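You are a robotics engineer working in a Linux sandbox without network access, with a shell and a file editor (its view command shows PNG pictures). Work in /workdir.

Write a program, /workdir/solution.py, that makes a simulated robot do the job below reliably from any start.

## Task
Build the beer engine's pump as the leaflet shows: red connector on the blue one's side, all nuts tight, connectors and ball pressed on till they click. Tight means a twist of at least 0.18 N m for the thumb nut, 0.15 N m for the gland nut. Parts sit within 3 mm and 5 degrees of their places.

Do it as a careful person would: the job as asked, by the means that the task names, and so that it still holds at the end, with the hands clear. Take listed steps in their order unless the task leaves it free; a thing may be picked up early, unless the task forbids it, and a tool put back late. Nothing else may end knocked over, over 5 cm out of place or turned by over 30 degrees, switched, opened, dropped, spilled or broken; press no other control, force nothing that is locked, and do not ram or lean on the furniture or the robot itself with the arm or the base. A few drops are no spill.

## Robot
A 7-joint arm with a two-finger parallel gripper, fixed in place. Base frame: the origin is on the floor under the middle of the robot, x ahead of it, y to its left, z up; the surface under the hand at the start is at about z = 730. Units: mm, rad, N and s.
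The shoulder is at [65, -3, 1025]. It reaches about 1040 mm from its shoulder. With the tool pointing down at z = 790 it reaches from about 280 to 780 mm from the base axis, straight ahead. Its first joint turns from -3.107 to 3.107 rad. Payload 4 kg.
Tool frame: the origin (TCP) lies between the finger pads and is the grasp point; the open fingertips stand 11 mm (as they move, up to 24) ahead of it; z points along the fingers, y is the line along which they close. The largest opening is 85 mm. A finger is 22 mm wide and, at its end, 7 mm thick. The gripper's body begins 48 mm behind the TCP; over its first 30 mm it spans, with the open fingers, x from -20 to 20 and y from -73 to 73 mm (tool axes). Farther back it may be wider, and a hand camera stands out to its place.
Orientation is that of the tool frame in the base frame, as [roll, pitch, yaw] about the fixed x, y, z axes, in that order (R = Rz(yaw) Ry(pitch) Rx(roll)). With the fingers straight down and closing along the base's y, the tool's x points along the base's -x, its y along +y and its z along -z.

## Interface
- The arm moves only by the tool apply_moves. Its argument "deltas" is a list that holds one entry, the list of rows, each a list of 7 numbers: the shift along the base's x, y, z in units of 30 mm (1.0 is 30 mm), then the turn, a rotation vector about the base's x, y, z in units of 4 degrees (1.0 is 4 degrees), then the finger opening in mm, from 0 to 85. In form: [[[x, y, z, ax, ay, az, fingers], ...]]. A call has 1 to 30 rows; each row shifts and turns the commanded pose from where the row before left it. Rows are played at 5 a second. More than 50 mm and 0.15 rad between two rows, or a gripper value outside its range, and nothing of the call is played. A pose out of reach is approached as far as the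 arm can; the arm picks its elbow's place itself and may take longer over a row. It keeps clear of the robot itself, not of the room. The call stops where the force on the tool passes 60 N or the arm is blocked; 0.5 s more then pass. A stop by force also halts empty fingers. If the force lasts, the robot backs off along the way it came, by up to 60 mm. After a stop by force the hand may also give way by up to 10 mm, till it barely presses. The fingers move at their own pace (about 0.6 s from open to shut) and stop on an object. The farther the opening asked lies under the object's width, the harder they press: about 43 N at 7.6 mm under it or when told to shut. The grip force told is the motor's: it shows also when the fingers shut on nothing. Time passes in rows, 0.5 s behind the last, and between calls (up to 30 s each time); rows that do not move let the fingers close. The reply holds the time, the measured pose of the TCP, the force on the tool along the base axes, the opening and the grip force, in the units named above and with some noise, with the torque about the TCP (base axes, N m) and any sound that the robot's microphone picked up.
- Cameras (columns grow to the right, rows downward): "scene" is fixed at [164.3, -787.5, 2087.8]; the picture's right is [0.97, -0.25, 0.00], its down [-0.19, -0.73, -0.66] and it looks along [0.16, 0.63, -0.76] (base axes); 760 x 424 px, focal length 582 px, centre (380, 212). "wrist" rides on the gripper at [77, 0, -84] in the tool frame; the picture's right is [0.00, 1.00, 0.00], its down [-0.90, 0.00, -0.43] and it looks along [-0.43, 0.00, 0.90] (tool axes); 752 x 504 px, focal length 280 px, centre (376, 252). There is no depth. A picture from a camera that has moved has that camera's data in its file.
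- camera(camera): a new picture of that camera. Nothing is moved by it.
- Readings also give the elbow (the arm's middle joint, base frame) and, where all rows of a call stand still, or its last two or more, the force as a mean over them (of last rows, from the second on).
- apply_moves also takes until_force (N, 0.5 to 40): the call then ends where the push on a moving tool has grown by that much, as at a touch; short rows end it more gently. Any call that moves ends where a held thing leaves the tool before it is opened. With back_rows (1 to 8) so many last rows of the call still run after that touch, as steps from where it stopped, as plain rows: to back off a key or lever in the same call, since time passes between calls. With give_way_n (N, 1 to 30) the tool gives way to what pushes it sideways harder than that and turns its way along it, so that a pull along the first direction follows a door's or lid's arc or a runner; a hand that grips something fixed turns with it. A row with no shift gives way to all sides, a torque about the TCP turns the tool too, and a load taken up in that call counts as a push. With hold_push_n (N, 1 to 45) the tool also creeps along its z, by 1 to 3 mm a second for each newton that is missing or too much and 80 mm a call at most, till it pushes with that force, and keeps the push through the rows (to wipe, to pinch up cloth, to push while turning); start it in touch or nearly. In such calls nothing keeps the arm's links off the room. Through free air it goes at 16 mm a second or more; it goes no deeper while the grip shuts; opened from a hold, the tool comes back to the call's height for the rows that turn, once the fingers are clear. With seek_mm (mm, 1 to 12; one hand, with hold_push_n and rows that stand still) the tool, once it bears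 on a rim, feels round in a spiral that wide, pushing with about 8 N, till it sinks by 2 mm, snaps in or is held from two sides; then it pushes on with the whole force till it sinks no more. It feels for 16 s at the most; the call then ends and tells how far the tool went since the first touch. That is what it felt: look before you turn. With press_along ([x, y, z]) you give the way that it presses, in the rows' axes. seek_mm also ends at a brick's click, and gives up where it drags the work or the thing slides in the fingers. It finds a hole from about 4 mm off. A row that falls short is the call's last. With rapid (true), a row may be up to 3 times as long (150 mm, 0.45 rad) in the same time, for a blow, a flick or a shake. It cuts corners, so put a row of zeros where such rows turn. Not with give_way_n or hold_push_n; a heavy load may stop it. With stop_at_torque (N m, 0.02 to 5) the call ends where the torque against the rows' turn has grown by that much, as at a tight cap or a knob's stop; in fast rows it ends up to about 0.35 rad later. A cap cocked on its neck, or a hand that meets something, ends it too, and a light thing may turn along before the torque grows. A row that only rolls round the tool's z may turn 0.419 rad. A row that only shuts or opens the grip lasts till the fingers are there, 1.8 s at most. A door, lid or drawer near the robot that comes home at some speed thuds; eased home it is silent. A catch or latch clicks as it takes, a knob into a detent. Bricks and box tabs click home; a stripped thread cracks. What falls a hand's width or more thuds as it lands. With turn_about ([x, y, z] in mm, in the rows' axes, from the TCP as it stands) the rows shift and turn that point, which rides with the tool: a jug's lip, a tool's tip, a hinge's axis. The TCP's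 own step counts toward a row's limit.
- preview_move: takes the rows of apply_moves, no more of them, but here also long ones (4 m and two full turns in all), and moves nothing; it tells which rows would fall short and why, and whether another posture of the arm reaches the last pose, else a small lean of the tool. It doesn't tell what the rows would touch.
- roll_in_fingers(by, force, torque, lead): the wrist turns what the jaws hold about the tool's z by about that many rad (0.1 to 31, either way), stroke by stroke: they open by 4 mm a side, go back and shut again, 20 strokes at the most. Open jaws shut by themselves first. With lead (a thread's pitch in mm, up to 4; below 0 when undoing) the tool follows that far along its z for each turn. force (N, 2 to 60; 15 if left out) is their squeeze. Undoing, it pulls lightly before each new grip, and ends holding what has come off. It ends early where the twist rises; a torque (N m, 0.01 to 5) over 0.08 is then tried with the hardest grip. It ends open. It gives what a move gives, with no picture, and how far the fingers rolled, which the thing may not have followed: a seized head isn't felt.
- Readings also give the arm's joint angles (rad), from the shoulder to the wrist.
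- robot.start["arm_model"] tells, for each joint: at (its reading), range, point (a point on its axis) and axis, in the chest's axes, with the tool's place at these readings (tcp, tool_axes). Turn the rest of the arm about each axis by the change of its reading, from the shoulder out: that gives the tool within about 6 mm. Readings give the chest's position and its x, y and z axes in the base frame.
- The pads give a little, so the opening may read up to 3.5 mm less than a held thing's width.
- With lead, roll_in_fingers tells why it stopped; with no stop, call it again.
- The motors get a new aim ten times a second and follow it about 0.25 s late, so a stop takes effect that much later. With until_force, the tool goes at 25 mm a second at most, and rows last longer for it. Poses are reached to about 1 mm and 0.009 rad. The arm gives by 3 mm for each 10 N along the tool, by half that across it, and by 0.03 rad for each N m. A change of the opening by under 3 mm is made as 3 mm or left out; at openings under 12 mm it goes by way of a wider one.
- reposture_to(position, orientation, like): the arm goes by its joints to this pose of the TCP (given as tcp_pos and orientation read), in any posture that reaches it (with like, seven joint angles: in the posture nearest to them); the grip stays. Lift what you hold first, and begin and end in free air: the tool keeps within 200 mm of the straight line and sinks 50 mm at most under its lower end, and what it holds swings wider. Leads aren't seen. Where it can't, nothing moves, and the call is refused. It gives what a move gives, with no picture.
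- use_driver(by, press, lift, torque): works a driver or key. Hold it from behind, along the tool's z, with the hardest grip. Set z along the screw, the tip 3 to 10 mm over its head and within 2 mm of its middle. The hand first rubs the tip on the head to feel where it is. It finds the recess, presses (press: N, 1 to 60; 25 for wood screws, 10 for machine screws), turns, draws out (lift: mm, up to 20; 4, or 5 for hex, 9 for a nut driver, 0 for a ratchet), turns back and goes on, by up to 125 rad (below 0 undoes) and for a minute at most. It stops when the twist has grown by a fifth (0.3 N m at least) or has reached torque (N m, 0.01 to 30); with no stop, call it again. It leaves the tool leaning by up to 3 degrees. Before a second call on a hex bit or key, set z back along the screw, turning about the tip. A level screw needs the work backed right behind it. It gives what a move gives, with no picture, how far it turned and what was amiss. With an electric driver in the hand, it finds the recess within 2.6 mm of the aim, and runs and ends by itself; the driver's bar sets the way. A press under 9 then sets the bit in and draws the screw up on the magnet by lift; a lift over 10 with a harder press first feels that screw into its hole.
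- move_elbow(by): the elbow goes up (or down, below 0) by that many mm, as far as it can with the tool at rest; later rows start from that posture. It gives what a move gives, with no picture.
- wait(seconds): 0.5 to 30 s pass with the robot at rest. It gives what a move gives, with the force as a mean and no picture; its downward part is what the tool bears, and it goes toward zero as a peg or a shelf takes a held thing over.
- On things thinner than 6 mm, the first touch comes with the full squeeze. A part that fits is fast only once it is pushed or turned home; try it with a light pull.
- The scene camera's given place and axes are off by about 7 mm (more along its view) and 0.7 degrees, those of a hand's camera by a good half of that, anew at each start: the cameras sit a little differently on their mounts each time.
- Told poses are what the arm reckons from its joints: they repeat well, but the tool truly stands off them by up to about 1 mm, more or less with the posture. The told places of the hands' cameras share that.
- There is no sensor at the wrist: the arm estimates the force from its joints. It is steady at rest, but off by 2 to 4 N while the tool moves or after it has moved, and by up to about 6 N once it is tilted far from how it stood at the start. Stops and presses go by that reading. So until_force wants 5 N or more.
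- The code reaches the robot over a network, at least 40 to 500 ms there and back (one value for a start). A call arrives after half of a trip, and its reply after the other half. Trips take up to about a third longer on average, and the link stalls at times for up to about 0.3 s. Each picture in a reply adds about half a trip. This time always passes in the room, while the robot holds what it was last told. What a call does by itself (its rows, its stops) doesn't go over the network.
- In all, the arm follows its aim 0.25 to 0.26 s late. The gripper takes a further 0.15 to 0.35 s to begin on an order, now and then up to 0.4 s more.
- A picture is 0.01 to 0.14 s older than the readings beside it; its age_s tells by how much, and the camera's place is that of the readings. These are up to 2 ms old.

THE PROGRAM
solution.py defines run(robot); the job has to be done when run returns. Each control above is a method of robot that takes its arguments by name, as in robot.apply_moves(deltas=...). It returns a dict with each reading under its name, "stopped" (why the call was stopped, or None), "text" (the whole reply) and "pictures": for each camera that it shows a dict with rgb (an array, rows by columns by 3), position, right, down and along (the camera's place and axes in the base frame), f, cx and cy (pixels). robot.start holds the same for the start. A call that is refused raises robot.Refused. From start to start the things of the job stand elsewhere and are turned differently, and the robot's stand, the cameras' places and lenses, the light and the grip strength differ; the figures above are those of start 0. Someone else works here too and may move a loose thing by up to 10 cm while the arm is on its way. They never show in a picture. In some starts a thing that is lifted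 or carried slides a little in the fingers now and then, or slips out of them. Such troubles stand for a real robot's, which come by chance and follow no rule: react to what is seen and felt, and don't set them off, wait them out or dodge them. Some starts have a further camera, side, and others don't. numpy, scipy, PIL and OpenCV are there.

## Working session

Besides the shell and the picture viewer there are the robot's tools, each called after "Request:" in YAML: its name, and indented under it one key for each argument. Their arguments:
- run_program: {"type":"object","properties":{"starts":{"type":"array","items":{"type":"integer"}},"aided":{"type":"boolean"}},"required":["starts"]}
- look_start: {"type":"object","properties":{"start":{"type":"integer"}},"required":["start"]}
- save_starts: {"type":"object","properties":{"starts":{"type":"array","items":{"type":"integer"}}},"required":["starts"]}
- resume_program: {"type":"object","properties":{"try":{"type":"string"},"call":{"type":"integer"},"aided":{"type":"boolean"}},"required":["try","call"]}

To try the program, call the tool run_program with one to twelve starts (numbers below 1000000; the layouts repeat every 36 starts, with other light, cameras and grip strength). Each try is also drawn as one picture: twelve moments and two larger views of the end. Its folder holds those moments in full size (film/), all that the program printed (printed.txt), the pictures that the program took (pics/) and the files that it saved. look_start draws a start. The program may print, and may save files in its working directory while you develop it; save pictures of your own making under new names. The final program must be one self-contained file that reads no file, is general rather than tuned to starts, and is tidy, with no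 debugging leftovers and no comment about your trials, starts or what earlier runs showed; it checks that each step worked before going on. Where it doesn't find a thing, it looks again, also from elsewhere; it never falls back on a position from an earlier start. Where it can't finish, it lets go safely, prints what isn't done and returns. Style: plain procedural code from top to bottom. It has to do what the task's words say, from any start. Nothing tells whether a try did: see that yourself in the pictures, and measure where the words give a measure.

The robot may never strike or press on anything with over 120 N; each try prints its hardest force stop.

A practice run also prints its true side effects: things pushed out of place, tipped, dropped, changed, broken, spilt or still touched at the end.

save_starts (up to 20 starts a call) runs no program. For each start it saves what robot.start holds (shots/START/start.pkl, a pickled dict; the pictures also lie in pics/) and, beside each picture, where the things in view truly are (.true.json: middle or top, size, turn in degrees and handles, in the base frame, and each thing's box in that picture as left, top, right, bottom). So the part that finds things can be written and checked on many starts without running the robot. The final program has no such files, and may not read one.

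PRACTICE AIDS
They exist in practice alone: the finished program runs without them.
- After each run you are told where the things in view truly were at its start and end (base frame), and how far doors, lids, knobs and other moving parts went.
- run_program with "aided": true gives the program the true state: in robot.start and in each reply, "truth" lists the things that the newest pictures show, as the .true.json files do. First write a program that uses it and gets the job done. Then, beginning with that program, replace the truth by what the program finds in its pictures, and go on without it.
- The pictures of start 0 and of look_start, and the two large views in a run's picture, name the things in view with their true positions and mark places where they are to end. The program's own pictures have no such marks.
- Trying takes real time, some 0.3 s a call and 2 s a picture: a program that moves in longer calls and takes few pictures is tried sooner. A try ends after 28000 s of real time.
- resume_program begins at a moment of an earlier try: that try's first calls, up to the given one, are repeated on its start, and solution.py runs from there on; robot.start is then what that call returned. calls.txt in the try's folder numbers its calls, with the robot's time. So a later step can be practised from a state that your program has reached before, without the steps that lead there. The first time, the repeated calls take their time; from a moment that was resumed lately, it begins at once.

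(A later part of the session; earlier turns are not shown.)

```bash
cd /workdir; wc -l src/*.py; cat src/a_motion.py src/b_shapes.py
```

```text
  328 src/a_motion.py
  103 src/b_shapes.py
  209 src/c_vision.py
  179 src/d_search.py
  438 src/e_handling.py
  433 src/f_steps.py
 1690 total
"""Builds the beer engine's pump in the order of the leaflet."""
import cv2
import numpy as np
from scipy.optimize import least_squares
from scipy.spatial.transform import Rotation

# Lengths are in mm and angles in rad. Heights named "z" are in the base frame,
# all other heights count from the table top or from a part's own bottom.
TABLE = 730.0
UP = np.array([0.0, 0.0, 1.0])
SHOULDER = np.array([60.0, 0.0, 1024.75])
UPPER_ARM, FOREARM, HAND = 420.8, 314.3, 309.5
FULL_STRETCH = 726.0

arm = {}      # the robot, its last reply, its measured and its commanded pose
things = {}   # the pose of each loose part
pump = {}     # where the pump stands and what is fitted to it
fallen = {}   # where the hand was when a part fell
room = {}     # the bench's colour and outline, the leaflet and the carton


class Trouble(Exception):
    """A step did not come out as it should."""


# ---------------------------------------------------------------- geometry

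def wrap(a):
    return (a + np.pi) % (2 * np.pi) - np.pi


def heading(a):
    return np.array([np.cos(a), np.sin(a), 0.0])


def turn(vector):
    return Rotation.from_rotvec(vector).as_matrix()


def about_z(a):
    c, s = np.cos(a), np.sin(a)
    return np.array([[c, -s, 0], [s, c, 0], [0, 0, 1.0]])


def bearing(p):
    return np.arctan2(p[1] - SHOULDER[1], p[0] - SHOULDER[0])


def distance_out(p):
    return np.hypot(p[0] - SHOULDER[0], p[1] - SHOULDER[1])


def polar(a, r, z):
    return np.array([SHOULDER[0] + r * np.cos(a), SHOULDER[1] + r * np.sin(a), z])


def hand_axes(yaw, lean=0.0):
    """Fingers down, camera toward yaw; a lean above 0 points the fingers that way too."""
    c, s = np.cos(lean), np.sin(lean)
    return about_z(yaw) @ np.array([[c, 0, s], [0, -1.0, 0], [s, 0, -c]])


def yaw_of(R):
    return np.arctan2(R[0, 1], -R[1, 1])


def joints_for(p, R):
    """The joint angles of a pose with the elbow up, and how far the wrist is from the shoulder."""
    w = np.asarray(p) - R[:, 2] * HAND - SHOULDER
    d = np.linalg.norm(w)
    elbow = np.arccos(np.clip((d * d - UPPER_ARM ** 2 - FOREARM ** 2) / (2 * UPPER_ARM * FOREARM), -1, 1))
    first = np.arctan2(w[1], w[0])
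    second = np.arctan2(np.hypot(w[0], w[1]), w[2]) - np.arctan2(
        FOREARM * np.sin(elbow), UPPER_ARM + FOREARM * np.cos(elbow))
    M = (about_z(first) @ turn([0, second + elbow, 0])).T @ R @ np.diag([-1.0, -1, 1])
    fifth, seventh = -np.arctan2(M[1, 2], M[0, 2]), -np.arctan2(M[2, 1], -M[2, 0])
    sixth = np.arccos(np.clip(M[2, 2], -1, 1))
    if abs(fifth) > np.pi / 2:
        fifth, sixth, seventh = wrap(fifth + np.pi), -sixth, wrap(seventh + np.pi)
    return np.array([first, second, 0, elbow, fifth, sixth, seventh]), d


def reachable(p, R):
    q, d = joints_for(p, R)
    wrist = np.asarray(p) - R[:, 2] * HAND
    return 265 < d < FULL_STRETCH and distance_out(wrist) > 120 and all(abs(q[4:]) < [1.3, 1.98, 2.85])


def finger_reach(opening):
    """How far the fingertips stand ahead of the TCP."""
    return np.sqrt(57.5 ** 2 - (opening / 2 - 5.7) ** 2) - 33.2


# ---------------------------------------------------------------- keeping the hand clear

def hand_points(opening):
    """Points on the skin of the hand, in the tool frame."""
    key = ("hand", round(opening))
    if key not in arm:
        t, h = finger_reach(opening), opening / 2
        boxes = [(-20, 20, -45, 45, -106, -48, 6), (-38, 38, -40, 40, -300, -103, 13),
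                 (-56, -29, -19, 19, -122, -83, 7), (37, 101, -18, 18, -130, -83, 7),
                 (0, 79, -47, 47, -168, -141, 10)]
        for x, y0, y1, z0, z1, gap in ((11, h, h + 7.5, t - 38, t, 4), (8, h, h + 14, t - 40, t - 3, 4),
                                       (20, min(h, 12), h + 34, t - 62, t - 38, 5),
                                       (8, 20, max(h + 34, 64) + 2, -96, t - 55, 6)):
            boxes += [(-x, x, y0, y1, z0, z1, gap), (-x, x, -y1, -y0, z0, z1, gap)]
        skin = []
        for box in boxes:
            low, high = np.array(box[0:6:2], float), np.array(box[1:6:2], float)
            axes = [np.linspace(a, b, int((b - a) / box[6]) + 2) for a, b in zip(low, high)]
            grid = np.stack(np.meshgrid(*axes), -1).reshape(-1, 3)
            skin.append(grid[((grid == low) | (grid == high))[:, :2].any(1) | (grid[:, 2] == high[2])])
        arm[key] = np.vstack(skin).astype(np.float32)
    return arm[key]


def column(p, top, radius=0.0, half=(0.0, 0.0), yaw=0.0):
    """An obstacle that fills everything from the table up to the height top."""
    return [p[0], p[1], TABLE + top, radius, half[0], half[1], yaw]


def beside(points, one):
    """How far points lie outside a column, seen from above."""
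    x, y, _, radius, hx, hy, yaw = one
    dx, dy, c, s = points[:, 0] - x, points[:, 1] - y, np.cos(yaw), np.sin(yaw)
    return np.hypot(np.maximum(abs(dx * c + dy * s) - hx, 0), np.maximum(abs(dy * c - dx * s) - hy, 0)) - radius


def columns_near(points, columns, margin):
    """The columns that may come within a margin of these points, seen from above."""
    (x0, y0, _), (x1, y1, _) = points.min(0) - margin, points.max(0) + margin
    spans = [one[3] + np.hypot(one[4], one[5]) for one in columns]
    return [one for one, span in zip(columns, spans) if x0 - span < one[0] < x1 + span and y0 - span < one[1] < y1 + span]


def gap_to(points, columns, least=40.0):
    """The least distance between points and columns, up to least."""
    for one in columns_near(points, columns, least):
        near = points[points[:, 2] < one[2] + least]
        if len(near):
            side, over = beside(near, one), near[:, 2] - one[2]
            least = min(least, float((np.hypot(np.maximum(side, 0), np.maximum(over, 0))
                                      + np.minimum(np.maximum(side, over), 0)).min()))
    return least


def hand_gap(p, R, opening, columns):
    """How clear the hand is at this pose and on its way straight down to it."""
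    skin = hand_points(opening)
    points = skin @ R.T + p
    return min(gap_to(points, columns), points[skin[:, 2] < -20, 2].min() - TABLE)


# ---------------------------------------------------------------- moving

def note(reply, follow=False):
    """Keeps a reply; after a stop the commanded pose is the measured one again."""
    arm["reply"] = reply
    arm["p"] = np.array(reply["tcp_pos"], float)
    arm["R"] = Rotation.from_euler("xyz", reply["orientation"]).as_matrix()
    arm["width"] = reply["gripper_width"]
    arm["force"] = np.array(reply["wrist_force"], float)
    if follow or reply.get("stopped"):
        arm["aim p"], arm["aim R"] = arm["p"], arm["R"]
    return reply


def play(poses, grip=None, **options):
    """Sends the tool through these poses, one row each."""
    if grip is not None:
        arm["grip"] = float(grip)
    while poses:
        batch, poses, rows = poses[:30], poses[30:], []
        for p, R in batch:
            spin = Rotation.from_matrix(R @ arm["aim R"].T).as_rotvec()
            rows.append([float(v) for v in (*(p - arm["aim p"]) / 30, *np.degrees(spin) / 4, arm["grip"])])
            arm["aim p"], arm["aim R"] = p, R
        stop = note(arm["robot"].apply_moves(deltas=[rows], **options), "hold_push_n" in options)["stopped"]
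        if stop and "left the tool" in stop and arm["held"]:
            check_hold(look())
            if "hold_push_n" not in options:
                done = np.argmin([np.linalg.norm(p - arm["p"]) + 200 * np.linalg.norm(R - arm["R"]) for p, R in batch])
                poses = between(arm["p"], arm["R"], *batch[done]) + batch[done + 1:] + poses
        elif stop:
            return stop
    return None


def between(p0, R0, p1, R1, step=40.0, swing=0.13):
    spin = Rotation.from_matrix(R1 @ R0.T).as_rotvec()
    n = int(max(np.linalg.norm(p1 - p0) / step, np.linalg.norm(spin) / swing)) + 1
    return [(p0 + (p1 - p0) * i / n, turn(spin * i / n) @ R0) for i in range(1, n + 1)]


def move(p, R=None, grip=None, step=40.0, **options):
    """A straight move."""
    R = arm["aim R"] if R is None else R
    return play(between(arm["aim p"], arm["aim R"], np.asarray(p, float), R, step), grip, **options)


def shift(by, step=20.0, **options):
    return move(arm["aim p"] + by, step=step, **options)


def set_grip(opening):
    return play([(arm["aim p"], arm["aim R"])], opening)


def pause(seconds=0.5):
    return note(arm["robot"].wait(seconds=seconds))


def settle(p, R, point=np.zeros(3), within=0.5):
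    """Trims the command till this point of the tool truly reads where the pose would put it."""
    for _ in range(3):
        miss = p + R @ point - arm["p"] - arm["R"] @ point
        twist = Rotation.from_matrix(R @ arm["R"].T).as_rotvec()
        if np.linalg.norm(miss * [1, 1, 0.4]) < within and np.linalg.norm(twist) < 0.009:
            break
        if np.linalg.norm(miss) > 6:
            raise Trouble("the hand did not reach its place")
        play([(arm["aim p"] + 0.7 * (p - arm["p"]), turn(0.7 * twist) @ arm["aim R"])])


def change_posture(p, R):
    """Goes by the joints to a pose high over the table, elbow up."""
    try:
        note(arm["robot"].reposture_to(position=[float(v) for v in p], like=[float(v) for v in joints_for(p, R)[0]],
                                       orientation=[float(v) for v in Rotation.from_matrix(R).as_euler("xyz")]), True)
    except arm["robot"].Refused:
        return False
    arm["aim p"], arm["aim R"] = np.array(p, float), R
    return np.linalg.norm(arm["p"] - p) < 5


def drawn_in(p, R, z):
    """The point at height z over p, or nearer to the robot where that is out of reach."""
    q = np.array([p[0], p[1], z])
    wrist = q - R[:, 2] * HAND - SHOULDER
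    over = np.hypot(wrist[0], wrist[1]) - np.sqrt(max((FULL_STRETCH - 0.1) ** 2 - wrist[2] ** 2, 1))
    return q - max(over, 0) * heading(np.arctan2(wrist[1], wrist[0]))


def swing_path(p0, R0, p1, R1):
    """Poses along an arc round the robot; the hand turns the way that its last joint allows."""
    q0, q1 = joints_for(arm["p"], arm["R"])[0], joints_for(p1, R1)[0]
    last = arm["reply"]["joint angles"]
    roll = last[6] + last[4] * np.cos(last[5])
    roll += wrap(q0[6] + q0[4] * np.cos(q0[5]) - roll)
    guess = q1[0] + q1[6] + q1[4] * np.cos(q1[5]) - q0[0] - roll
    total = guess + wrap(yaw_of(R1) - yaw_of(R0) - guess)
    rest = Rotation.from_matrix((about_z(total) @ R0).T @ R1).as_rotvec()
    a0, a1, r0, r1 = bearing(p0), bearing(p1), distance_out(p0), distance_out(p1)
    length = np.linalg.norm([(a1 - a0) * max(r0, r1), r1 - r0, p1[2] - p0[2]])
    n = int(max(length / 40, (abs(total) + np.linalg.norm(rest)) / 0.135)) + 1
    path = []
    for s in np.cumsum([0.5] + [1.0] * (n - 1) + [0.5]) / n:
        R = about_z(total * s) @ R0 @ turn(rest * s)
        p = polar(a0 + (a1 - a0) * s, r0 + (r1 - r0) * s, p0[2] + (p1[2] - p0[2]) * s)
        path.append((drawn_in(p, R, p[2]), R))
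    return path


def upright_path(p, R, z0, z1):
    """Poses straight over p from one height to another, as far as the arm reaches."""
    return [(drawn_in(p, R, z), R) for z in np.linspace(z0, z1, int(abs(z1 - z0) / 28) + 2)[1:]]


def rise(by):
    play(upright_path(arm["aim p"], arm["aim R"], arm["aim p"][2], arm["aim p"][2] + by))


def clear_height(p, R, skin, columns, floor):
    """The lowest z over p at which these points of the tool clear the floor and the columns, and the wrist the shoulder."""
    points, wrist = skin @ R.T + p * [1, 1, 0], p - R[:, 2] * HAND
    heights = [floor - points[:, 2].min()]
    heights += [one[2] + 18 - points[beside(points, one) < 18, 2].min(initial=np.inf) for one in columns_near(points, columns, 18)]
    if distance_out(wrist) < 268:
        heights.append(SHOULDER[2] + np.sqrt(268 ** 2 - distance_out(wrist) ** 2) + R[2, 2] * HAND)
    return max(heights)


def route(p0, R0, p1, R1, skin):
    """Poses from over one pose to over another, clear of everything. A load stays low, so that it cannot fall far."""
    path, columns, floor = [(p0, R0)] + swing_path(p0, R0, p1, R1), obstacles(), TABLE + 10
    if np.linalg.norm((p1 - p0)[:2]) > 120:
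        columns, floor = columns + stray_columns(), TABLE + 45
    heights, index = np.array([p[2] for p, _ in path]), np.arange(len(path))
    if arm["held"]:
        heights[1:-1] = TABLE
    slopes = np.maximum(abs(index - index[:, None]) - 1, 0) * (90 if arm["held"] else 25)
    for _ in range(3):
        needed = [clear_height(drawn_in(p, R, z), R, skin, columns, floor) for (p, R), z in zip(path, heights)]
        heights = np.maximum(heights, (needed - slopes).max(1))
    return [(drawn_in(p, R, z), R) for (p, R), z in zip(path, heights)]


def travel(p, R, grip=None):
    """Up, across and down to the pose."""
    skin = hand_points(min(max(arm["width"], arm["grip"] if grip is None else grip), 85))[::3]
    skin = np.vstack([skin, load_points()])
    for attempt in range(4):
        p0, R0 = arm["aim p"], arm["aim R"]
        (start, _), *path = route(p0, R0, p, R, skin)
        end = path[-1][0]
        poses = upright_path(p0, R0, p0[2], start[2]) if start[2] > p0[2] + 0.1 else []
        for pose in path:
            poses += between(*(poses[-1] if poses else (p0, R0)), *pose, 49, 0.148)
        if attempt == 2:
            rise(max(TABLE + 330 + skin[:, 2].max() - p0[2], 1))
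            end = drawn_in(p, R, max(p[2], arm["aim p"][2]))
            change_posture(end, R)
        else:
            stop = play(poses, grip)
            if stop and np.linalg.norm(arm["force"]) > 25:
                raise Trouble("the arm met something on its way")
        if np.linalg.norm(arm["p"] - end) < 3.5 and np.linalg.norm(arm["R"] - R) < 0.03:
            break
        arm["aim p"], arm["aim R"] = arm["p"], arm["R"]
    else:
        arm["failed poses"].append((p, R))
        raise Trouble("the arm did not get to a pose")
    sag = SHOULDER[2] + UPPER_ARM * np.cos(joints_for(end, R)[0][1]) - arm["reply"]["elbow"][2]
    if sag > 25:
        note(arm["robot"].move_elbow(by=float(sag)))
    if end[2] > p[2] + 0.1 and play(upright_path(p, R, end[2], p[2])):
        raise Trouble("the hand was stopped on its way down")

# ---------------------------------------------------------------- the shapes of the parts
# A shape is a list of pieces in the part's own frame: z along its axis, 0 at its bottom.

def rod(radius, low, high, x=0.0, y=0.0):
    return ("rod", radius, low, high, x, y)


def slab(x0, x1, y0, y1, low, high):
    return ("slab", x0, x1, y0, y1, low, high)


def rim(radius, height, x=0.0, y=0.0, facing=1):
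    """A circle on a face that looks up (or down), such as the mouth of a hole."""
    return ("rim", radius, height, x, y, facing)


def globe(radius, height):
    return ("globe", radius, height)


STUDS = [(40, 40), (-40, 40), (-40, -40), (40, -40)]
INLET, OUTLET = (0, -76.5), (0, -39.5)
NIPPLE = rod(4.6, 20.2, 30.5, *OUTLET)
CONNECTOR = [rod(9.3, 0, 29.5), rod(6.4, 29.5, 39.6), rim(5.5, 0, facing=-1)]
SHAPES = {
    "base": [slab(-74.1, 74.1, -94.3, 59, 0, 6.6), slab(-51.7, 51.7, -51.7, 51.7, 6.6, 24.6),
             slab(-15.6, 15.6, -92, -51.7, 6.6, 24.6), rod(4.6, 24.6, 36, *INLET), rod(20.2, 24.6, 38.4), rim(9.1, 38.4)]
            + [rod(5.7, 24.6, 132.1, *s) for s in STUDS] + [rod(2.5, 132.1, 154.8, *s) for s in STUDS],
    "foot valve": [rod(7.9, 1.5, 25.5), rim(6.4, 0, facing=-1)],
    "bottom seal": [rod(28.9, 0, 7.2), rim(22.2, 7.2)],
    "barrel": [("glass", 25.0, 0, 94.8, 0, 0), rim(22, 94.8)],
    "piston": [rod(21.4, 0, 20.6), rod(5, 20.6, 146.3), rod(3.5, 146.3, 157.5)],
    "flap valve": [rod(17.4, 0, 1.5), rod(10.8, 1.5, 10.6), rim(5.7, 10.6), rim(5.7, 0, facing=-1)],
    "top seal": [rod(29.5, 0, 8.9), rim(22.9, 8.9), rim(26, 0, facing=-1)],
    "top block": [slab(-52.1, 52.1, -52.1, 52.1, 7.7, 20.2), rod(11.9, 20.2, 33.9), rim(5.6, 33.9), NIPPLE]
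                 + [rim(3.7, 20.2, *s) for s in STUDS],
    "thumb nut": [rod(12.5, 5, 14.8), rod(7, 0, 5), rim(3.3, 14.8), rim(3.3, 0, facing=-1)],
    "gland seal": [rod(9.8, 0, 8.4), rim(5.5, 8.4)],
    "gland nut": [rod(16.7, 0, 20.2), rim(5.6, 20.2), rim(12.6, 0, facing=-1)],
    "ball": [rod(7.4, 0, 13.6), globe(10.4, 22.5)],
    "blue connector": CONNECTOR,
    "red connector": CONNECTOR,
}

# Colours against the bench top, as logarithms: red over green, blue over green and brightness,
# then how much each of the three varies.
WHITE = (0.09, 0, 0.6, 0.06, 0.09, 0.22)
COLOURS = {
    "bench": (0, 0, 0, 0.04, 0.045, 0.4), "carton": (0.45, -0.33, 0, 0.13, 0.13, 0.5),
    "paper": (0.11, -0.02, 0.45, 0.05, 0.07, 0.3), "base": WHITE, "piston": WHITE, "top block": WHITE,
    "foot valve": (0.22, -1.1, 0.1, 0.12, 0.3, 0.5), "bottom seal": (0.09, 0.01, -0.7, 0.06, 0.06, 0.3),
    "barrel": (-0.085, 0.025, 0, 0.035, 0.045, 0.45), "flap valve": (-0.56, 0.22, 0, 0.2, 0.1, 0.5),
    "top seal": (-0.46, -0.42, -0.15, 0.16, 0.14, 0.5), "thumb nut": (0.26, -0.52, -0.1, 0.12, 0.26, 1.0),
    "gland seal": (0.58, -0.5, -0.1, 0.14, 0.2, 0.5), "gland nut": (0.09, 0.04, -0.55, 0.04, 0.05, 0.45),
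    "ball": (0.1, -0.01, -0.15, 0.04, 0.05, 0.5), "blue connector": (-0.18, 0.68, -0.15, 0.17, 0.22, 0.5),
    "red connector": (1.0, -0.05, -0.25, 0.3, 0.14, 0.5),
}
# The ring on which a part shows its colour: inner and outer radius, height.
FACES = {
    "base": (12, 48, 24), "foot valve": (0, 6, 22), "bottom seal": (24, 27, 7), "barrel": (0, 20, 10),
    "piston": (7, 19, 20), "flap valve": (7, 15, 6), "top seal": (24.5, 28, 9), "top block": (15, 48, 20),
    "thumb nut": (5, 11, 14), "gland seal": (6.5, 9, 8), "gland nut": (7, 15, 20), "ball": (0, 7, 20),
    "blue connector": (0, 7, 16), "red connector": (0, 7, 16),
}
# The parts that click home. They come lying on their sides; all others come standing.
CLICKING = ("ball", "blue connector", "red connector")
# How a part lies on its side: the tilt of its axis, the height of its middle,
# and where on the axis that middle and the place to grip it are.
LYING = {
    "ball": (1.45, 9.6, 16.5, 22.5), "blue connector": (1.57, 9.3, 16, 21), "red connector": (1.57, 9.3, 16, 21),
    "foot valve": (1.57, 7.9, 13, 18), "barrel": (1.57, 25, 47, 65), "piston": (1.7, 22.6, 10, 60),
    "thumb nut": (1.57, 12.5, 10, 10), "gland seal": (1.57, 9.8, 4.2, 4.2), "gland nut": (1.57, 16.7, 10, 12),
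}
# The parts that may fall on their heads, and the width that the jaws read on their rims.
OVERTURNING = {"flap valve": 30, "top seal": 47, "thumb nut": 25.5, "gland nut": 34.5}
# How a standing part is taken: the fingertips' height over its bottom, the opening before, the width that
# the jaws read on it, and the opening that lets it go on the pump.
GRIPS = {
    "base": (28, 58, 41, 58), "foot valve": (18, 32, 16, 25), "bottom seal": (3, 14, 32, 20),
    "barrel": (65, 70, 50.5, 63), "piston": (122, 34, 10, 27), "flap valve": (4.5, 36, 17, 29),
    "top seal": (5.6, 14, 32, 16), "top block": (24, 44, 24, 37), "thumb nut": (7.5, 44, 25.5, 37),
    "gland seal": (2, 36, 16, 29), "gland nut": (9, 52, 34.5, 45), "ball": (15, 38, 20.5, 31),
    "blue connector": (18, 38, 18.5, 31), "red connector": (18, 38, 18.5, 31),
}
# The rubber parts, and how far under that width the jaws are told to go. On all others they are told to shut.
SOFT = {"bottom seal": 0, "top seal": 0, "flap valve": 1, "gland seal": 1}
# The big rubber rings stay round on fingers that are spread inside them.
RINGS = ("bottom seal", "top seal")


def kind_of(name):
    return name.rstrip(" 1234")


def height_of(kind):
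    return max(size[-1] + size[0] if what == "globe" else size[5] if what == "slab" else size[2]
               for what, *size in SHAPES[kind] if what != "rim")


def stance(R):
    """How a part with these axes rests."""
    return "standing" if R[2, 2] > 0.7 else "overturned" if R[2, 2] < -0.7 else "lying"
```

```bash
cd /workdir; cat src/c_vision.py src/d_search.py
```

```text
# ---------------------------------------------------------------- pictures

def aim_camera(view, trim):
    """Sets a view's camera: the place that was told, trimmed by a shift and a turn."""
    view["eye"] = view["told eye"] + view["told axes"] @ trim[:3]
    view["axes"] = view["told axes"] @ turn(trim[3:] / 300)
    return view


def make_view(picture, p, R, opening):
    rgb = picture["rgb"].astype(np.float32)
    light = np.log(cv2.GaussianBlur(rgb, (0, 0), 0.8) + 15)
    gx, gy = cv2.Sobel(light, -1, 1, 0, scale=1 / 8), cv2.Sobel(light, -1, 0, 1, scale=1 / 8)
    grain = np.dstack([(gx * gx - gy * gy).sum(2), (2 * gx * gy).sum(2)])
    power = np.linalg.norm(grain, axis=2)
    floor = 8 * np.median(power[:280]) + 1e-4
    u, _, vt = np.linalg.svd(np.c_[picture["right"], picture["down"], picture["along"]])
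    view = {"rgb": cv2.GaussianBlur(rgb, (0, 0), 0.6), "grain": grain / (power + floor)[..., None],
            "floor": np.sqrt(floor), "told eye": np.array(picture["position"], float), "told axes": u @ vt,
            "f": picture["f"], "centre": np.array([picture["cx"] - 0.5, picture["cy"] - 0.5]),
            "clear": np.zeros(rgb.shape[:2], np.uint8)}
    aim_camera(view, arm["trim"])
    view["clear"][6:-6, 6:-6] = 1
    t, h = finger_reach(opening), opening / 2
    for x, y0, y1, z0, z1 in ((12.5, h - 1, h + 9, t - 38, t + 1.5), (12.5, h + 2, h + 17, t - 40, t - 4),
                              (22, h + 1, h + 30, t - 55, t - 33), (22, 5, h + 42, -80, t - 46), (22, 0, 45, -80, -46)):
        for side in (1, -1):
            corners = np.array([[a, side * b, c] for a in (x, -x) for b in (y0, y1) for c in (z0, z1)])
            cv2.fillConvexPoly(view["clear"], cv2.convexHull(project(view, corners @ R.T + p).astype(np.int32)), 0)
    return view


def look():
    picture = arm["robot"].camera(camera="wrist")["pictures"]["wrist"]
    return make_view(picture, arm["p"], arm["R"], arm["width"])


def project(view, points):
    local = (points - view["eye"]) @ view["axes"]
    return view["centre"] + view["f"] * local[..., :2] / np.maximum(local[..., 2:], 0.01)


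def read(image, pixels):
    """The image's values at these pixels."""
    flat = np.clip(pixels.reshape(-1, 2), -9999, 9999).astype(np.float32)
    padded = np.pad(flat, ((0, -len(flat) % 1024 or 1024), (0, 0))).reshape(-1, 1024, 2)
    values = cv2.remap(image, padded, None, cv2.INTER_LINEAR, borderMode=cv2.BORDER_REPLICATE)
    return values.reshape(-1, *image.shape[2:])[:len(flat)].reshape(*pixels.shape[:-1], *image.shape[2:])


def light_at(view, pixels):
    return np.log(read(view["rgb"], pixels) + 15)


def hidden(points, eye, shape, slack=0.25):
    """Which points a shape hides from the eye, all in its frame. Glass hides only other things (slack below 0)."""
    ray = eye - points
    ray[abs(ray) < 1e-6] = 1e-6
    out = np.zeros(len(points), bool)
    for what, *size in shape:
        if what == "slab":
            a, b = (np.array(size[0::2]) + slack - points) / ray, (np.array(size[1::2]) - slack - points) / ray
            enter, leave = np.minimum(a, b).max(1), np.maximum(a, b).min(1)
        elif what == "glass" and slack < 0:
            mouth = points[:, :2] + ray[:, :2] * ((size[2] - points[:, 2]) / ray[:, 2])[:, None]
            through = (np.linalg.norm(mouth, axis=1) < size[0] - 4) & (np.linalg.norm(points[:, :2], axis=1) < size[0] - 3)
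            out |= hidden(points, eye, [("rod", *size)], 0.25) & ~through
            continue
        elif what in ("rod", "globe"):
            n, middle = (2, size[3:]) if what == "rod" else (3, (0, 0, size[1]))
            offset, d = points[:, :n] - middle, ray[:, :n]
            nearest = -(offset * d).sum(1) / (d * d).sum(1)
            spare = (size[0] - slack) ** 2 - ((offset + nearest[:, None] * d) ** 2).sum(1)
            half = np.sqrt(np.maximum(spare, 0) / (d * d).sum(1))
            enter, leave = nearest - half, nearest + half
            if what == "rod":
                a, b = (size[1] + slack - points[:, 2]) / ray[:, 2], (size[2] - slack - points[:, 2]) / ray[:, 2]
                enter, leave = np.maximum(enter, np.minimum(a, b)), np.minimum(leave, np.maximum(a, b))
        else:
            continue
        out |= np.maximum(enter, 0) < np.minimum(leave, 1)
    return out


def in_sight(view, points, screens=()):
    """Which points lie in the picture, not under the fingers' outline and not behind the screens (placed shapes)."""
    keep = read(view["clear"], project(view, points)) > 0
    for shape, p, R in screens:
        keep &= ~hidden((points - p) @ R, (view["eye"] - p) @ R, shape, -1.0)
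    return keep


def outline(shape, eye, gap):
    """Points about gap apart on the edges of a shape that the eye can see, and the edges' directions."""
    points, along = [], []

    def circle(middle, radius, axes=np.eye(3)):
        a = np.linspace(0, 2 * np.pi, max(8, int(2 * np.pi * radius / gap)), endpoint=False)
        points.append(middle + radius * np.c_[np.cos(a), np.sin(a), 0 * a] @ axes)
        along.append(np.c_[-np.sin(a), np.cos(a), 0 * a] @ axes)

    def line(a, b):
        n = int(np.linalg.norm(b - a) / gap)
        points.append(a + (b - a) * (np.arange(n)[:, None] + 0.5) / max(n, 1))
        along.append(np.tile((b - a) / np.linalg.norm(b - a), (n, 1)))

    for what, *size in shape:
        if what == "slab":
            corners = np.array([[x, y, z] for x in size[0:2] for y in size[2:4] for z in size[4:6]], float)
            for i in range(8):
                for bit in (1, 2, 4):
                    if not i & bit:
                        line(corners[i], corners[i | bit])
        elif what == "rim":
            if (eye[2] - size[1]) * size[4] > 0.2 * np.linalg.norm(eye - [*size[2:4], size[1]]):
                circle(np.array([*size[2:4], size[1]]), size[0])
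        elif what == "globe":
            middle = np.array([0, 0, size[1]])
            share = (size[0] / np.linalg.norm(eye - middle)) ** 2
            circle(middle + (eye - middle) * share, size[0] * np.sqrt(1 - share), np.linalg.svd([eye - middle])[2][[1, 2, 0]])
        else:
            radius, low, high, x, y = size
            circle(np.array([x, y, low]), radius)
            circle(np.array([x, y, high]), radius)
            away = np.hypot(eye[0] - x, eye[1] - y)
            for side in (1, -1) if away > radius + 0.1 * abs(eye[2] - high) else ():
                edge = [x, y, 0] + radius * heading(np.arctan2(eye[1] - y, eye[0] - x) + side * np.arccos(radius / away))
                line(edge + UP * low, edge + UP * high)
    points, along = np.vstack(points), np.vstack(along)
    ray = (eye - points) / np.linalg.norm(eye - points, axis=1, keepdims=True)
    keep = ~hidden(points, eye, shape) & (abs((ray * along).sum(1)) < 0.97)
    return points[keep], along[keep]


def edges_in(view, shape, p, R, screens=(), gap=2.5):
    """The edge points of a placed shape that show in a view, and the edges' directions."""
    points, along = outline(shape, (view["eye"] - p) @ R, gap * np.linalg.norm(view["eye"] - p) / view["f"])
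    keep = in_sight(view, points @ R.T + p, screens)
    return points[keep], along[keep]


def across(view, points, along):
    """The pixels of edge points, and the unit vectors across the edges there."""
    pixels = project(view, points)
    step = project(view, points + 0.1 * along) - pixels
    return pixels, step[..., ::-1] * [1, -1] / (np.linalg.norm(step, axis=-1, keepdims=True) + 1e-9)


def nearest_edges(view, pixels, normals, reach):
    """How far along each normal the picture's likeliest edge lies, and how plain it is (0 to 1)."""
    steps = np.arange(-2 * reach - 1.5, 2 * reach + 1.6, 0.5)
    lines = pixels[:, None] + steps[:, None] * normals[:, None]
    sideways = (normals[:, ::-1] * [1, -1])[:, None]
    colour = sum(read(view["rgb"], lines + s * sideways) for s in (-1.2, 0, 1.2)) / 3
    slope = np.linalg.norm(colour[:, 2:] - colour[:, :-2], axis=2)
    plain = slope / (colour[:, 1:-1].mean(2) + 15) / view["floor"]
    peak = (slope[:, 1:-1] >= slope[:, 2:]) & (slope[:, 1:-1] > slope[:, :-2])
    worth = peak * plain[:, 1:-1] / (plain[:, 1:-1] + 2) * np.exp(-0.5 * (steps[2:-2] / reach) ** 2)
    i, best = np.arange(len(pixels)), worth.argmax(1) + 1
    before, top, after = slope[i, best - 1], slope[i, best], slope[i, best + 1]
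    offset = steps[best + 1] + 0.25 * np.clip((after - before) / (2 * top - before - after + 1e-6), -1, 1)
    return offset, peak.any(1) * plain[i, best] ** 2 / (plain[i, best] ** 2 + 1)


def fit(shape, p, R, views, slack, screens=(), reaches=(4, 2, 1.2, 1), trim=False):
    """Moves a shape till its edges lie on those of the pictures.

    slack tells how far it may be off: along x, y, z (mm) and about them (rad); 0 holds it.
    With trim, the camera's mount is corrected as well.
    Gives the pose, and the share of the shape's edges that the pictures bear out."""
    slack = np.r_[slack, [8] * 3, [4] * 3] if trim else np.array(slack, float)
    free = np.flatnonzero(slack)
    x, share = np.zeros(len(free)), 0.0

    def placed(x):
        change = np.zeros(len(slack))
        change[free] = x * slack[free]
        for view in views if trim else ():
            aim_camera(view, arm["trim"] + change[6:])
        return p + change[:3], turn(change[3:6]) @ R, change[6:]

    def misses(x):
        q, Q, _ = placed(x)
        return np.concatenate([((project(view, points @ Q.T + q) - found) * normals).sum(1)
                               for view, points, normals, found, _ in matches])

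    for reach in reaches:
        q, Q, _ = placed(x)
        matches = []
        for view in views:
            points, along = edges_in(view, shape, q, Q, screens)
            if len(points) > 5:
                pixels, normals = across(view, points @ Q.T + q, along @ Q.T)
                offset, plain = nearest_edges(view, pixels, normals, reach)
                matches.append((view, points, normals, pixels + offset[:, None] * normals, plain))
        if not matches:
            return p, R, 0.0
        plain = np.concatenate([match[4] for match in matches])
        for _ in range(3):
            miss = misses(x)
            slopes = np.array([(misses(x + 1e-3 * e) - miss) / 1e-3 for e in np.eye(len(x))]).reshape(len(x), len(miss))
            weight = plain / (1 + (miss / (0.6 * reach)) ** 2) / (0.6 + reach) ** 2
            x = x - np.linalg.solve((slopes * weight) @ slopes.T + np.eye(len(x)), (slopes * weight) @ miss + x)
        share = float(np.mean(plain * np.exp(-0.5 * (misses(x) / 0.9) ** 2)))
    q, Q, change = placed(x)
    if trim:
        arm["trim"] = arm["trim"] + change
    return q, Q, share

# ---------------------------------------------------------------- finding things

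def tint(light):
    return np.stack([light[..., 0] - light[..., 1], light[..., 2] - light[..., 1], light.mean(-1)], -1)


def likeness(tints, kind):
    colour = np.array(COLOURS[kind], np.float32)
    alike = np.exp(-0.5 * (((tints - room["tint"] - colour[:3]) / colour[3:]) ** 2).sum(-1))
    glaring = kind in ("paper", "base", "piston", "top block", "thumb nut")
    return np.maximum(alike, np.float32(0.7 * glaring) * (tints[..., 2] > np.log(240)))


def cells(middle, span, size, height):
    steps = np.arange(-span, span + 1, size)
    return np.stack(np.meshgrid(middle[0] + steps, middle[1] + steps, [TABLE + height]), -1)[:, :, 0].astype(np.float32)


def tints_at(views, points, screens=()):
    """The colour that the views show at these points, near views counting most; far off where none shows it."""
    total, weights = np.zeros(points.shape, np.float32), np.full(points.shape[:-1], 1e-9, np.float32)
    for view in views:
        pixels = project(view, points)
        weight = read(view["clear"], pixels) * (300 / np.linalg.norm(points - view["eye"], axis=-1)) ** 5
        if screens:
            near = (weight > 0) & (np.linalg.norm(points - screens[0][1], axis=-1) < 200)
            weight[near] *= 0.01 + in_sight(view, points[near], screens) if near.any() else 1
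        total += light_at(view, pixels) * weight[..., None]
        weights += weight
    return tint(total / weights[..., None])


def best_views(views, p, count, screens):
    """The views that show a point best."""
    around = p + np.array([[8, 0, 0], [-8, 0, 0], [0, 8, 0], [0, -8, 0]])
    seen = [view for view in views if in_sight(view, around).all() and in_sight(view, around, screens).sum() > 1]
    return sorted(seen, key=lambda view: np.linalg.norm(view["eye"] - p))[:count]


def agreement(views, shape, p, R, shifts, screens=()):
    """For each shift of a placed shape, how well the grain of the pictures runs along its edges."""
    total, count = np.zeros(len(shifts)), 1e-9
    for view in views:
        points, along = edges_in(view, shape, p, R, screens, 4.0)
        if len(points):
            placed = points @ R.T + p
            n = across(view, placed, along @ R.T)[1]
            for first in range(0, len(shifts), 256):
                some = slice(first, first + 256)
                grain = read(view["grain"], project(view, placed + shifts[some, None]))
                total[some] += grain[..., 0] @ (n[:, 0] ** 2 - n[:, 1] ** 2) + grain[..., 1] @ (2 * n[:, 0] * n[:, 1])
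            count += len(points)
    return total / count


def paint(views, kind, p, R, screens=()):
    """How well the pictures show a part's colour at this pose."""
    inner, outer, height = FACES[kind]
    points = np.array([r * heading(a) + UP * height for a in np.arange(0, 6.28, 0.3) for r in np.linspace(inner, outer, 3)])
    points = points @ R.T + p
    shares = []
    for view in views:
        seen = points[in_sight(view, points, screens)]
        if len(seen) > 8:
            shares.append(likeness(tint(light_at(view, project(view, seen))), kind).mean())
    return np.mean(shares) if shares else 0.0


def resting_poses(name, spot):
    """The poses in which a part may rest on a spot."""
    kind = kind_of(name)
    poses = [(spot, about_z(yaw)) for yaw in (np.arange(0, 6.28, 0.12) if kind in ("base", "top block") else [0])]
    if kind in CLICKING or kind in LYING and name in fallen:
        tilt, height, middle, _ = LYING[kind]
        axes = [about_z(yaw) @ turn([0, tilt, 0]) for yaw in np.arange(0, 6.28, 0.1 if kind == "piston" else 0.26)]
        poses += [(spot + UP * height - R[:, 2] * middle, R) for R in axes]
    if kind in OVERTURNING and name in fallen:
        poses.append((spot + UP * height_of(kind), turn([0, np.pi, 0])))
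    return poses


def foot_of(kind, p, R):
    """The spot on which a part rests."""
    middle = p + R[:, 2] * (LYING[kind][2] if stance(R) == "lying" else 0)
    return np.array([middle[0], middle[1], floor_at(middle)])


def refit(name, p, R, views, shaded=False):
    """Fits a loose part anew. Gives its pose and how sure that is; in the hand's shade its colour counts less."""
    kind, others = kind_of(name), screens_but(name)
    turns = 0.1 if kind in ("base", "top block") or stance(R) == "lying" else 0
    p, R, share = fit(SHAPES[kind], p, R, views, [4, 4, 0, 0, 0, turns], others)
    if kind == "top block":
        R = max((R @ about_z(quarter * np.pi / 2) for quarter in range(4)),
                key=lambda Q: agreement(views, [NIPPLE], p, Q, np.zeros((1, 3)), others)[0])
    least = 0.78 if shaded or kind == "barrel" and name in fallen else 0
    return p, R, share * np.clip(0.1 + 2.5 * paint(views, kind, p, R, others), least, 1.0)


def sure_enough(kind, sure):
    return sure > {"barrel": 0.36, "ball": 0.5}.get(kind, 0.42)


def search(name, views, middle, span, layers=None):
    """Where the views show this part within span of middle. Gives its pose and how sure that is."""
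    kind, others, grid = kind_of(name), screens_but(name), cells(middle, span, 2.5, 0)
    inner, outer, height = FACES[kind]
    height = 10 if height < 15 or kind in CLICKING else 20
    if name in fallen:
        grid[..., 2] = floor_at(grid)
    layers = {} if layers is None else layers
    if height not in layers:
        layers[height] = tints_at(views, grid + np.float32(UP * height), others)
    big = kind in ("base", "top block")
    out = np.linalg.norm(cells([0, 0], 125 if big else 50, 2.5, 0)[..., :2], axis=2)
    face, around = (out >= inner - 1) & (out <= outer + 1), abs(out - (2.3 * outer if big else outer + 16)) < 4
    score = cv2.filter2D(likeness(layers[height], kind), -1, face / face.sum() - around / around.sum())
    bench = cv2.filter2D(likeness(layers[height], "bench"), -1, around / around.sum())
    score *= np.sqrt(np.maximum(bench, 0.2 * (name in fallen)))
    score *= cv2.fillConvexPoly(np.zeros(score.shape, np.uint8), ((room["outline"] - grid[0, 0, :2]) / 2.5).astype(np.int32), 1)
    shifts = cells([0, 0], *((18, 3) if big or kind == "barrel" else (10, 2)), -TABLE).reshape(-1, 3)
    taken, found = obstacles(name), [(None, None, 0.0)]
    while len(found) < 7 and score.max() > 0.02 and found[-1][2] < 0.66:
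        row, col = np.unravel_index(score.argmax(), score.shape)
        cv2.circle(score, (int(col), int(row)), int(max(outer, 16) / 2.5), 0.0, -1)
        spot = grid[row, col].astype(float)
        if gap_to(spot[None] + UP * 5, taken) < 3:
            continue
        near, poses = best_views(views, spot + UP * height, 4, others), resting_poses(name, spot)
        scores = np.array([agreement(near[:3], SHAPES[kind], p, R, shifts, others) for p, R in poses])
        fits = [refit(name, poses[i][0] + shifts[scores[i].argmax()], poses[i][1], near)
                for i in np.argsort(-scores.max(1))[:5]]
        p, R, sure = max(fits, key=lambda one: one[2])
        found.append((p, R, sure * (gap_to(foot_of(kind, p, R)[None] + UP * 5, taken) >= 3)))
    return max(found, key=lambda one: one[2])


def learn_bench(views):
    """The bench top's colour is the commonest one in front of the robot."""
    points = np.array([polar(a, r, TABLE) for a in np.arange(-0.1, 1.0, 0.03) for r in range(380, 680, 15)])
    tints = tints_at(views, points)
    alike = (abs(tints[:, None] - tints) < [0.02, 0.02, 0.2]).all(2)
    room["tint"] = np.median(tints[alike[alike.sum(1).argmax()]], 0)


def map_room(views):
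    """Finds the bench's outline, and the leaflet and the carton on it."""
    grid = cells([600, 200], 800, 5, 0)
    tints = tints_at(views, grid)
    bench = cv2.morphologyEx((likeness(tints, "bench") > 0.3).astype(np.uint8), cv2.MORPH_OPEN, np.ones((3, 3)))
    _, labels = cv2.connectedComponents(bench)
    ahead = labels[(bench > 0) & (np.linalg.norm(grid[..., :2] - [450, 200], axis=2) < 250)]
    bench = labels == np.bincount(ahead).argmax()
    hull = cv2.convexHull(cv2.findNonZero(bench.astype(np.uint8)))
    inside = cv2.fillConvexPoly(np.zeros(bench.shape, np.uint8), hull, 1)
    room["outline"] = np.ascontiguousarray(grid[hull[:, 0, 1], hull[:, 0, 0], :2])
    paper = likeness(tints, "paper").astype(np.float32)
    offsets = cells([0, 0], 260, 5, 0)
    best = (0.0,)
    for yaw in np.arange(-0.6, 1.6, 0.02):
        deep, side = offsets @ heading(yaw), abs(offsets @ heading(yaw + np.pi / 2))
        sheet = (deep > 0) & (deep < 30) & (side < 210)
        front = (deep > -22) & (deep < -4) & (side < 210) | (deep > -22) & (deep < 8) & (side > 222) & (side < 255)
        score = (cv2.filter2D(paper * inside, -1, sheet / sheet.sum())
                 * cv2.filter2D(bench.astype(np.float32), -1, front / front.sum()))
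        if score.max() > best[0]:
            best = (score.max(), grid.reshape(-1, 3)[score.argmax()], yaw)
    room["columns"] = []
    if best[0] > 0.35:
        _, foot, yaw = best
        room["columns"] = [column(foot + heading(yaw) * (deep + 100), 2 * deep + 30, 0, (103, 222), yaw)
                           for deep in range(0, 135, 15)]
    brown = cv2.morphologyEx((likeness(tints, "carton") > 0.3).astype(np.uint8), cv2.MORPH_OPEN, np.ones((9, 9)))
    count, labels = cv2.connectedComponents(brown)
    for label in range(1, count):
        if (cv2.erode(inside, np.ones((5, 5))) * (labels == label)).sum() > 30:
            middle, size, degrees = cv2.minAreaRect(np.ascontiguousarray(grid[labels == label][:, :2]))
            room["columns"].append(column(middle, 105, 8, np.array(size) / 2, np.radians(degrees)))
```

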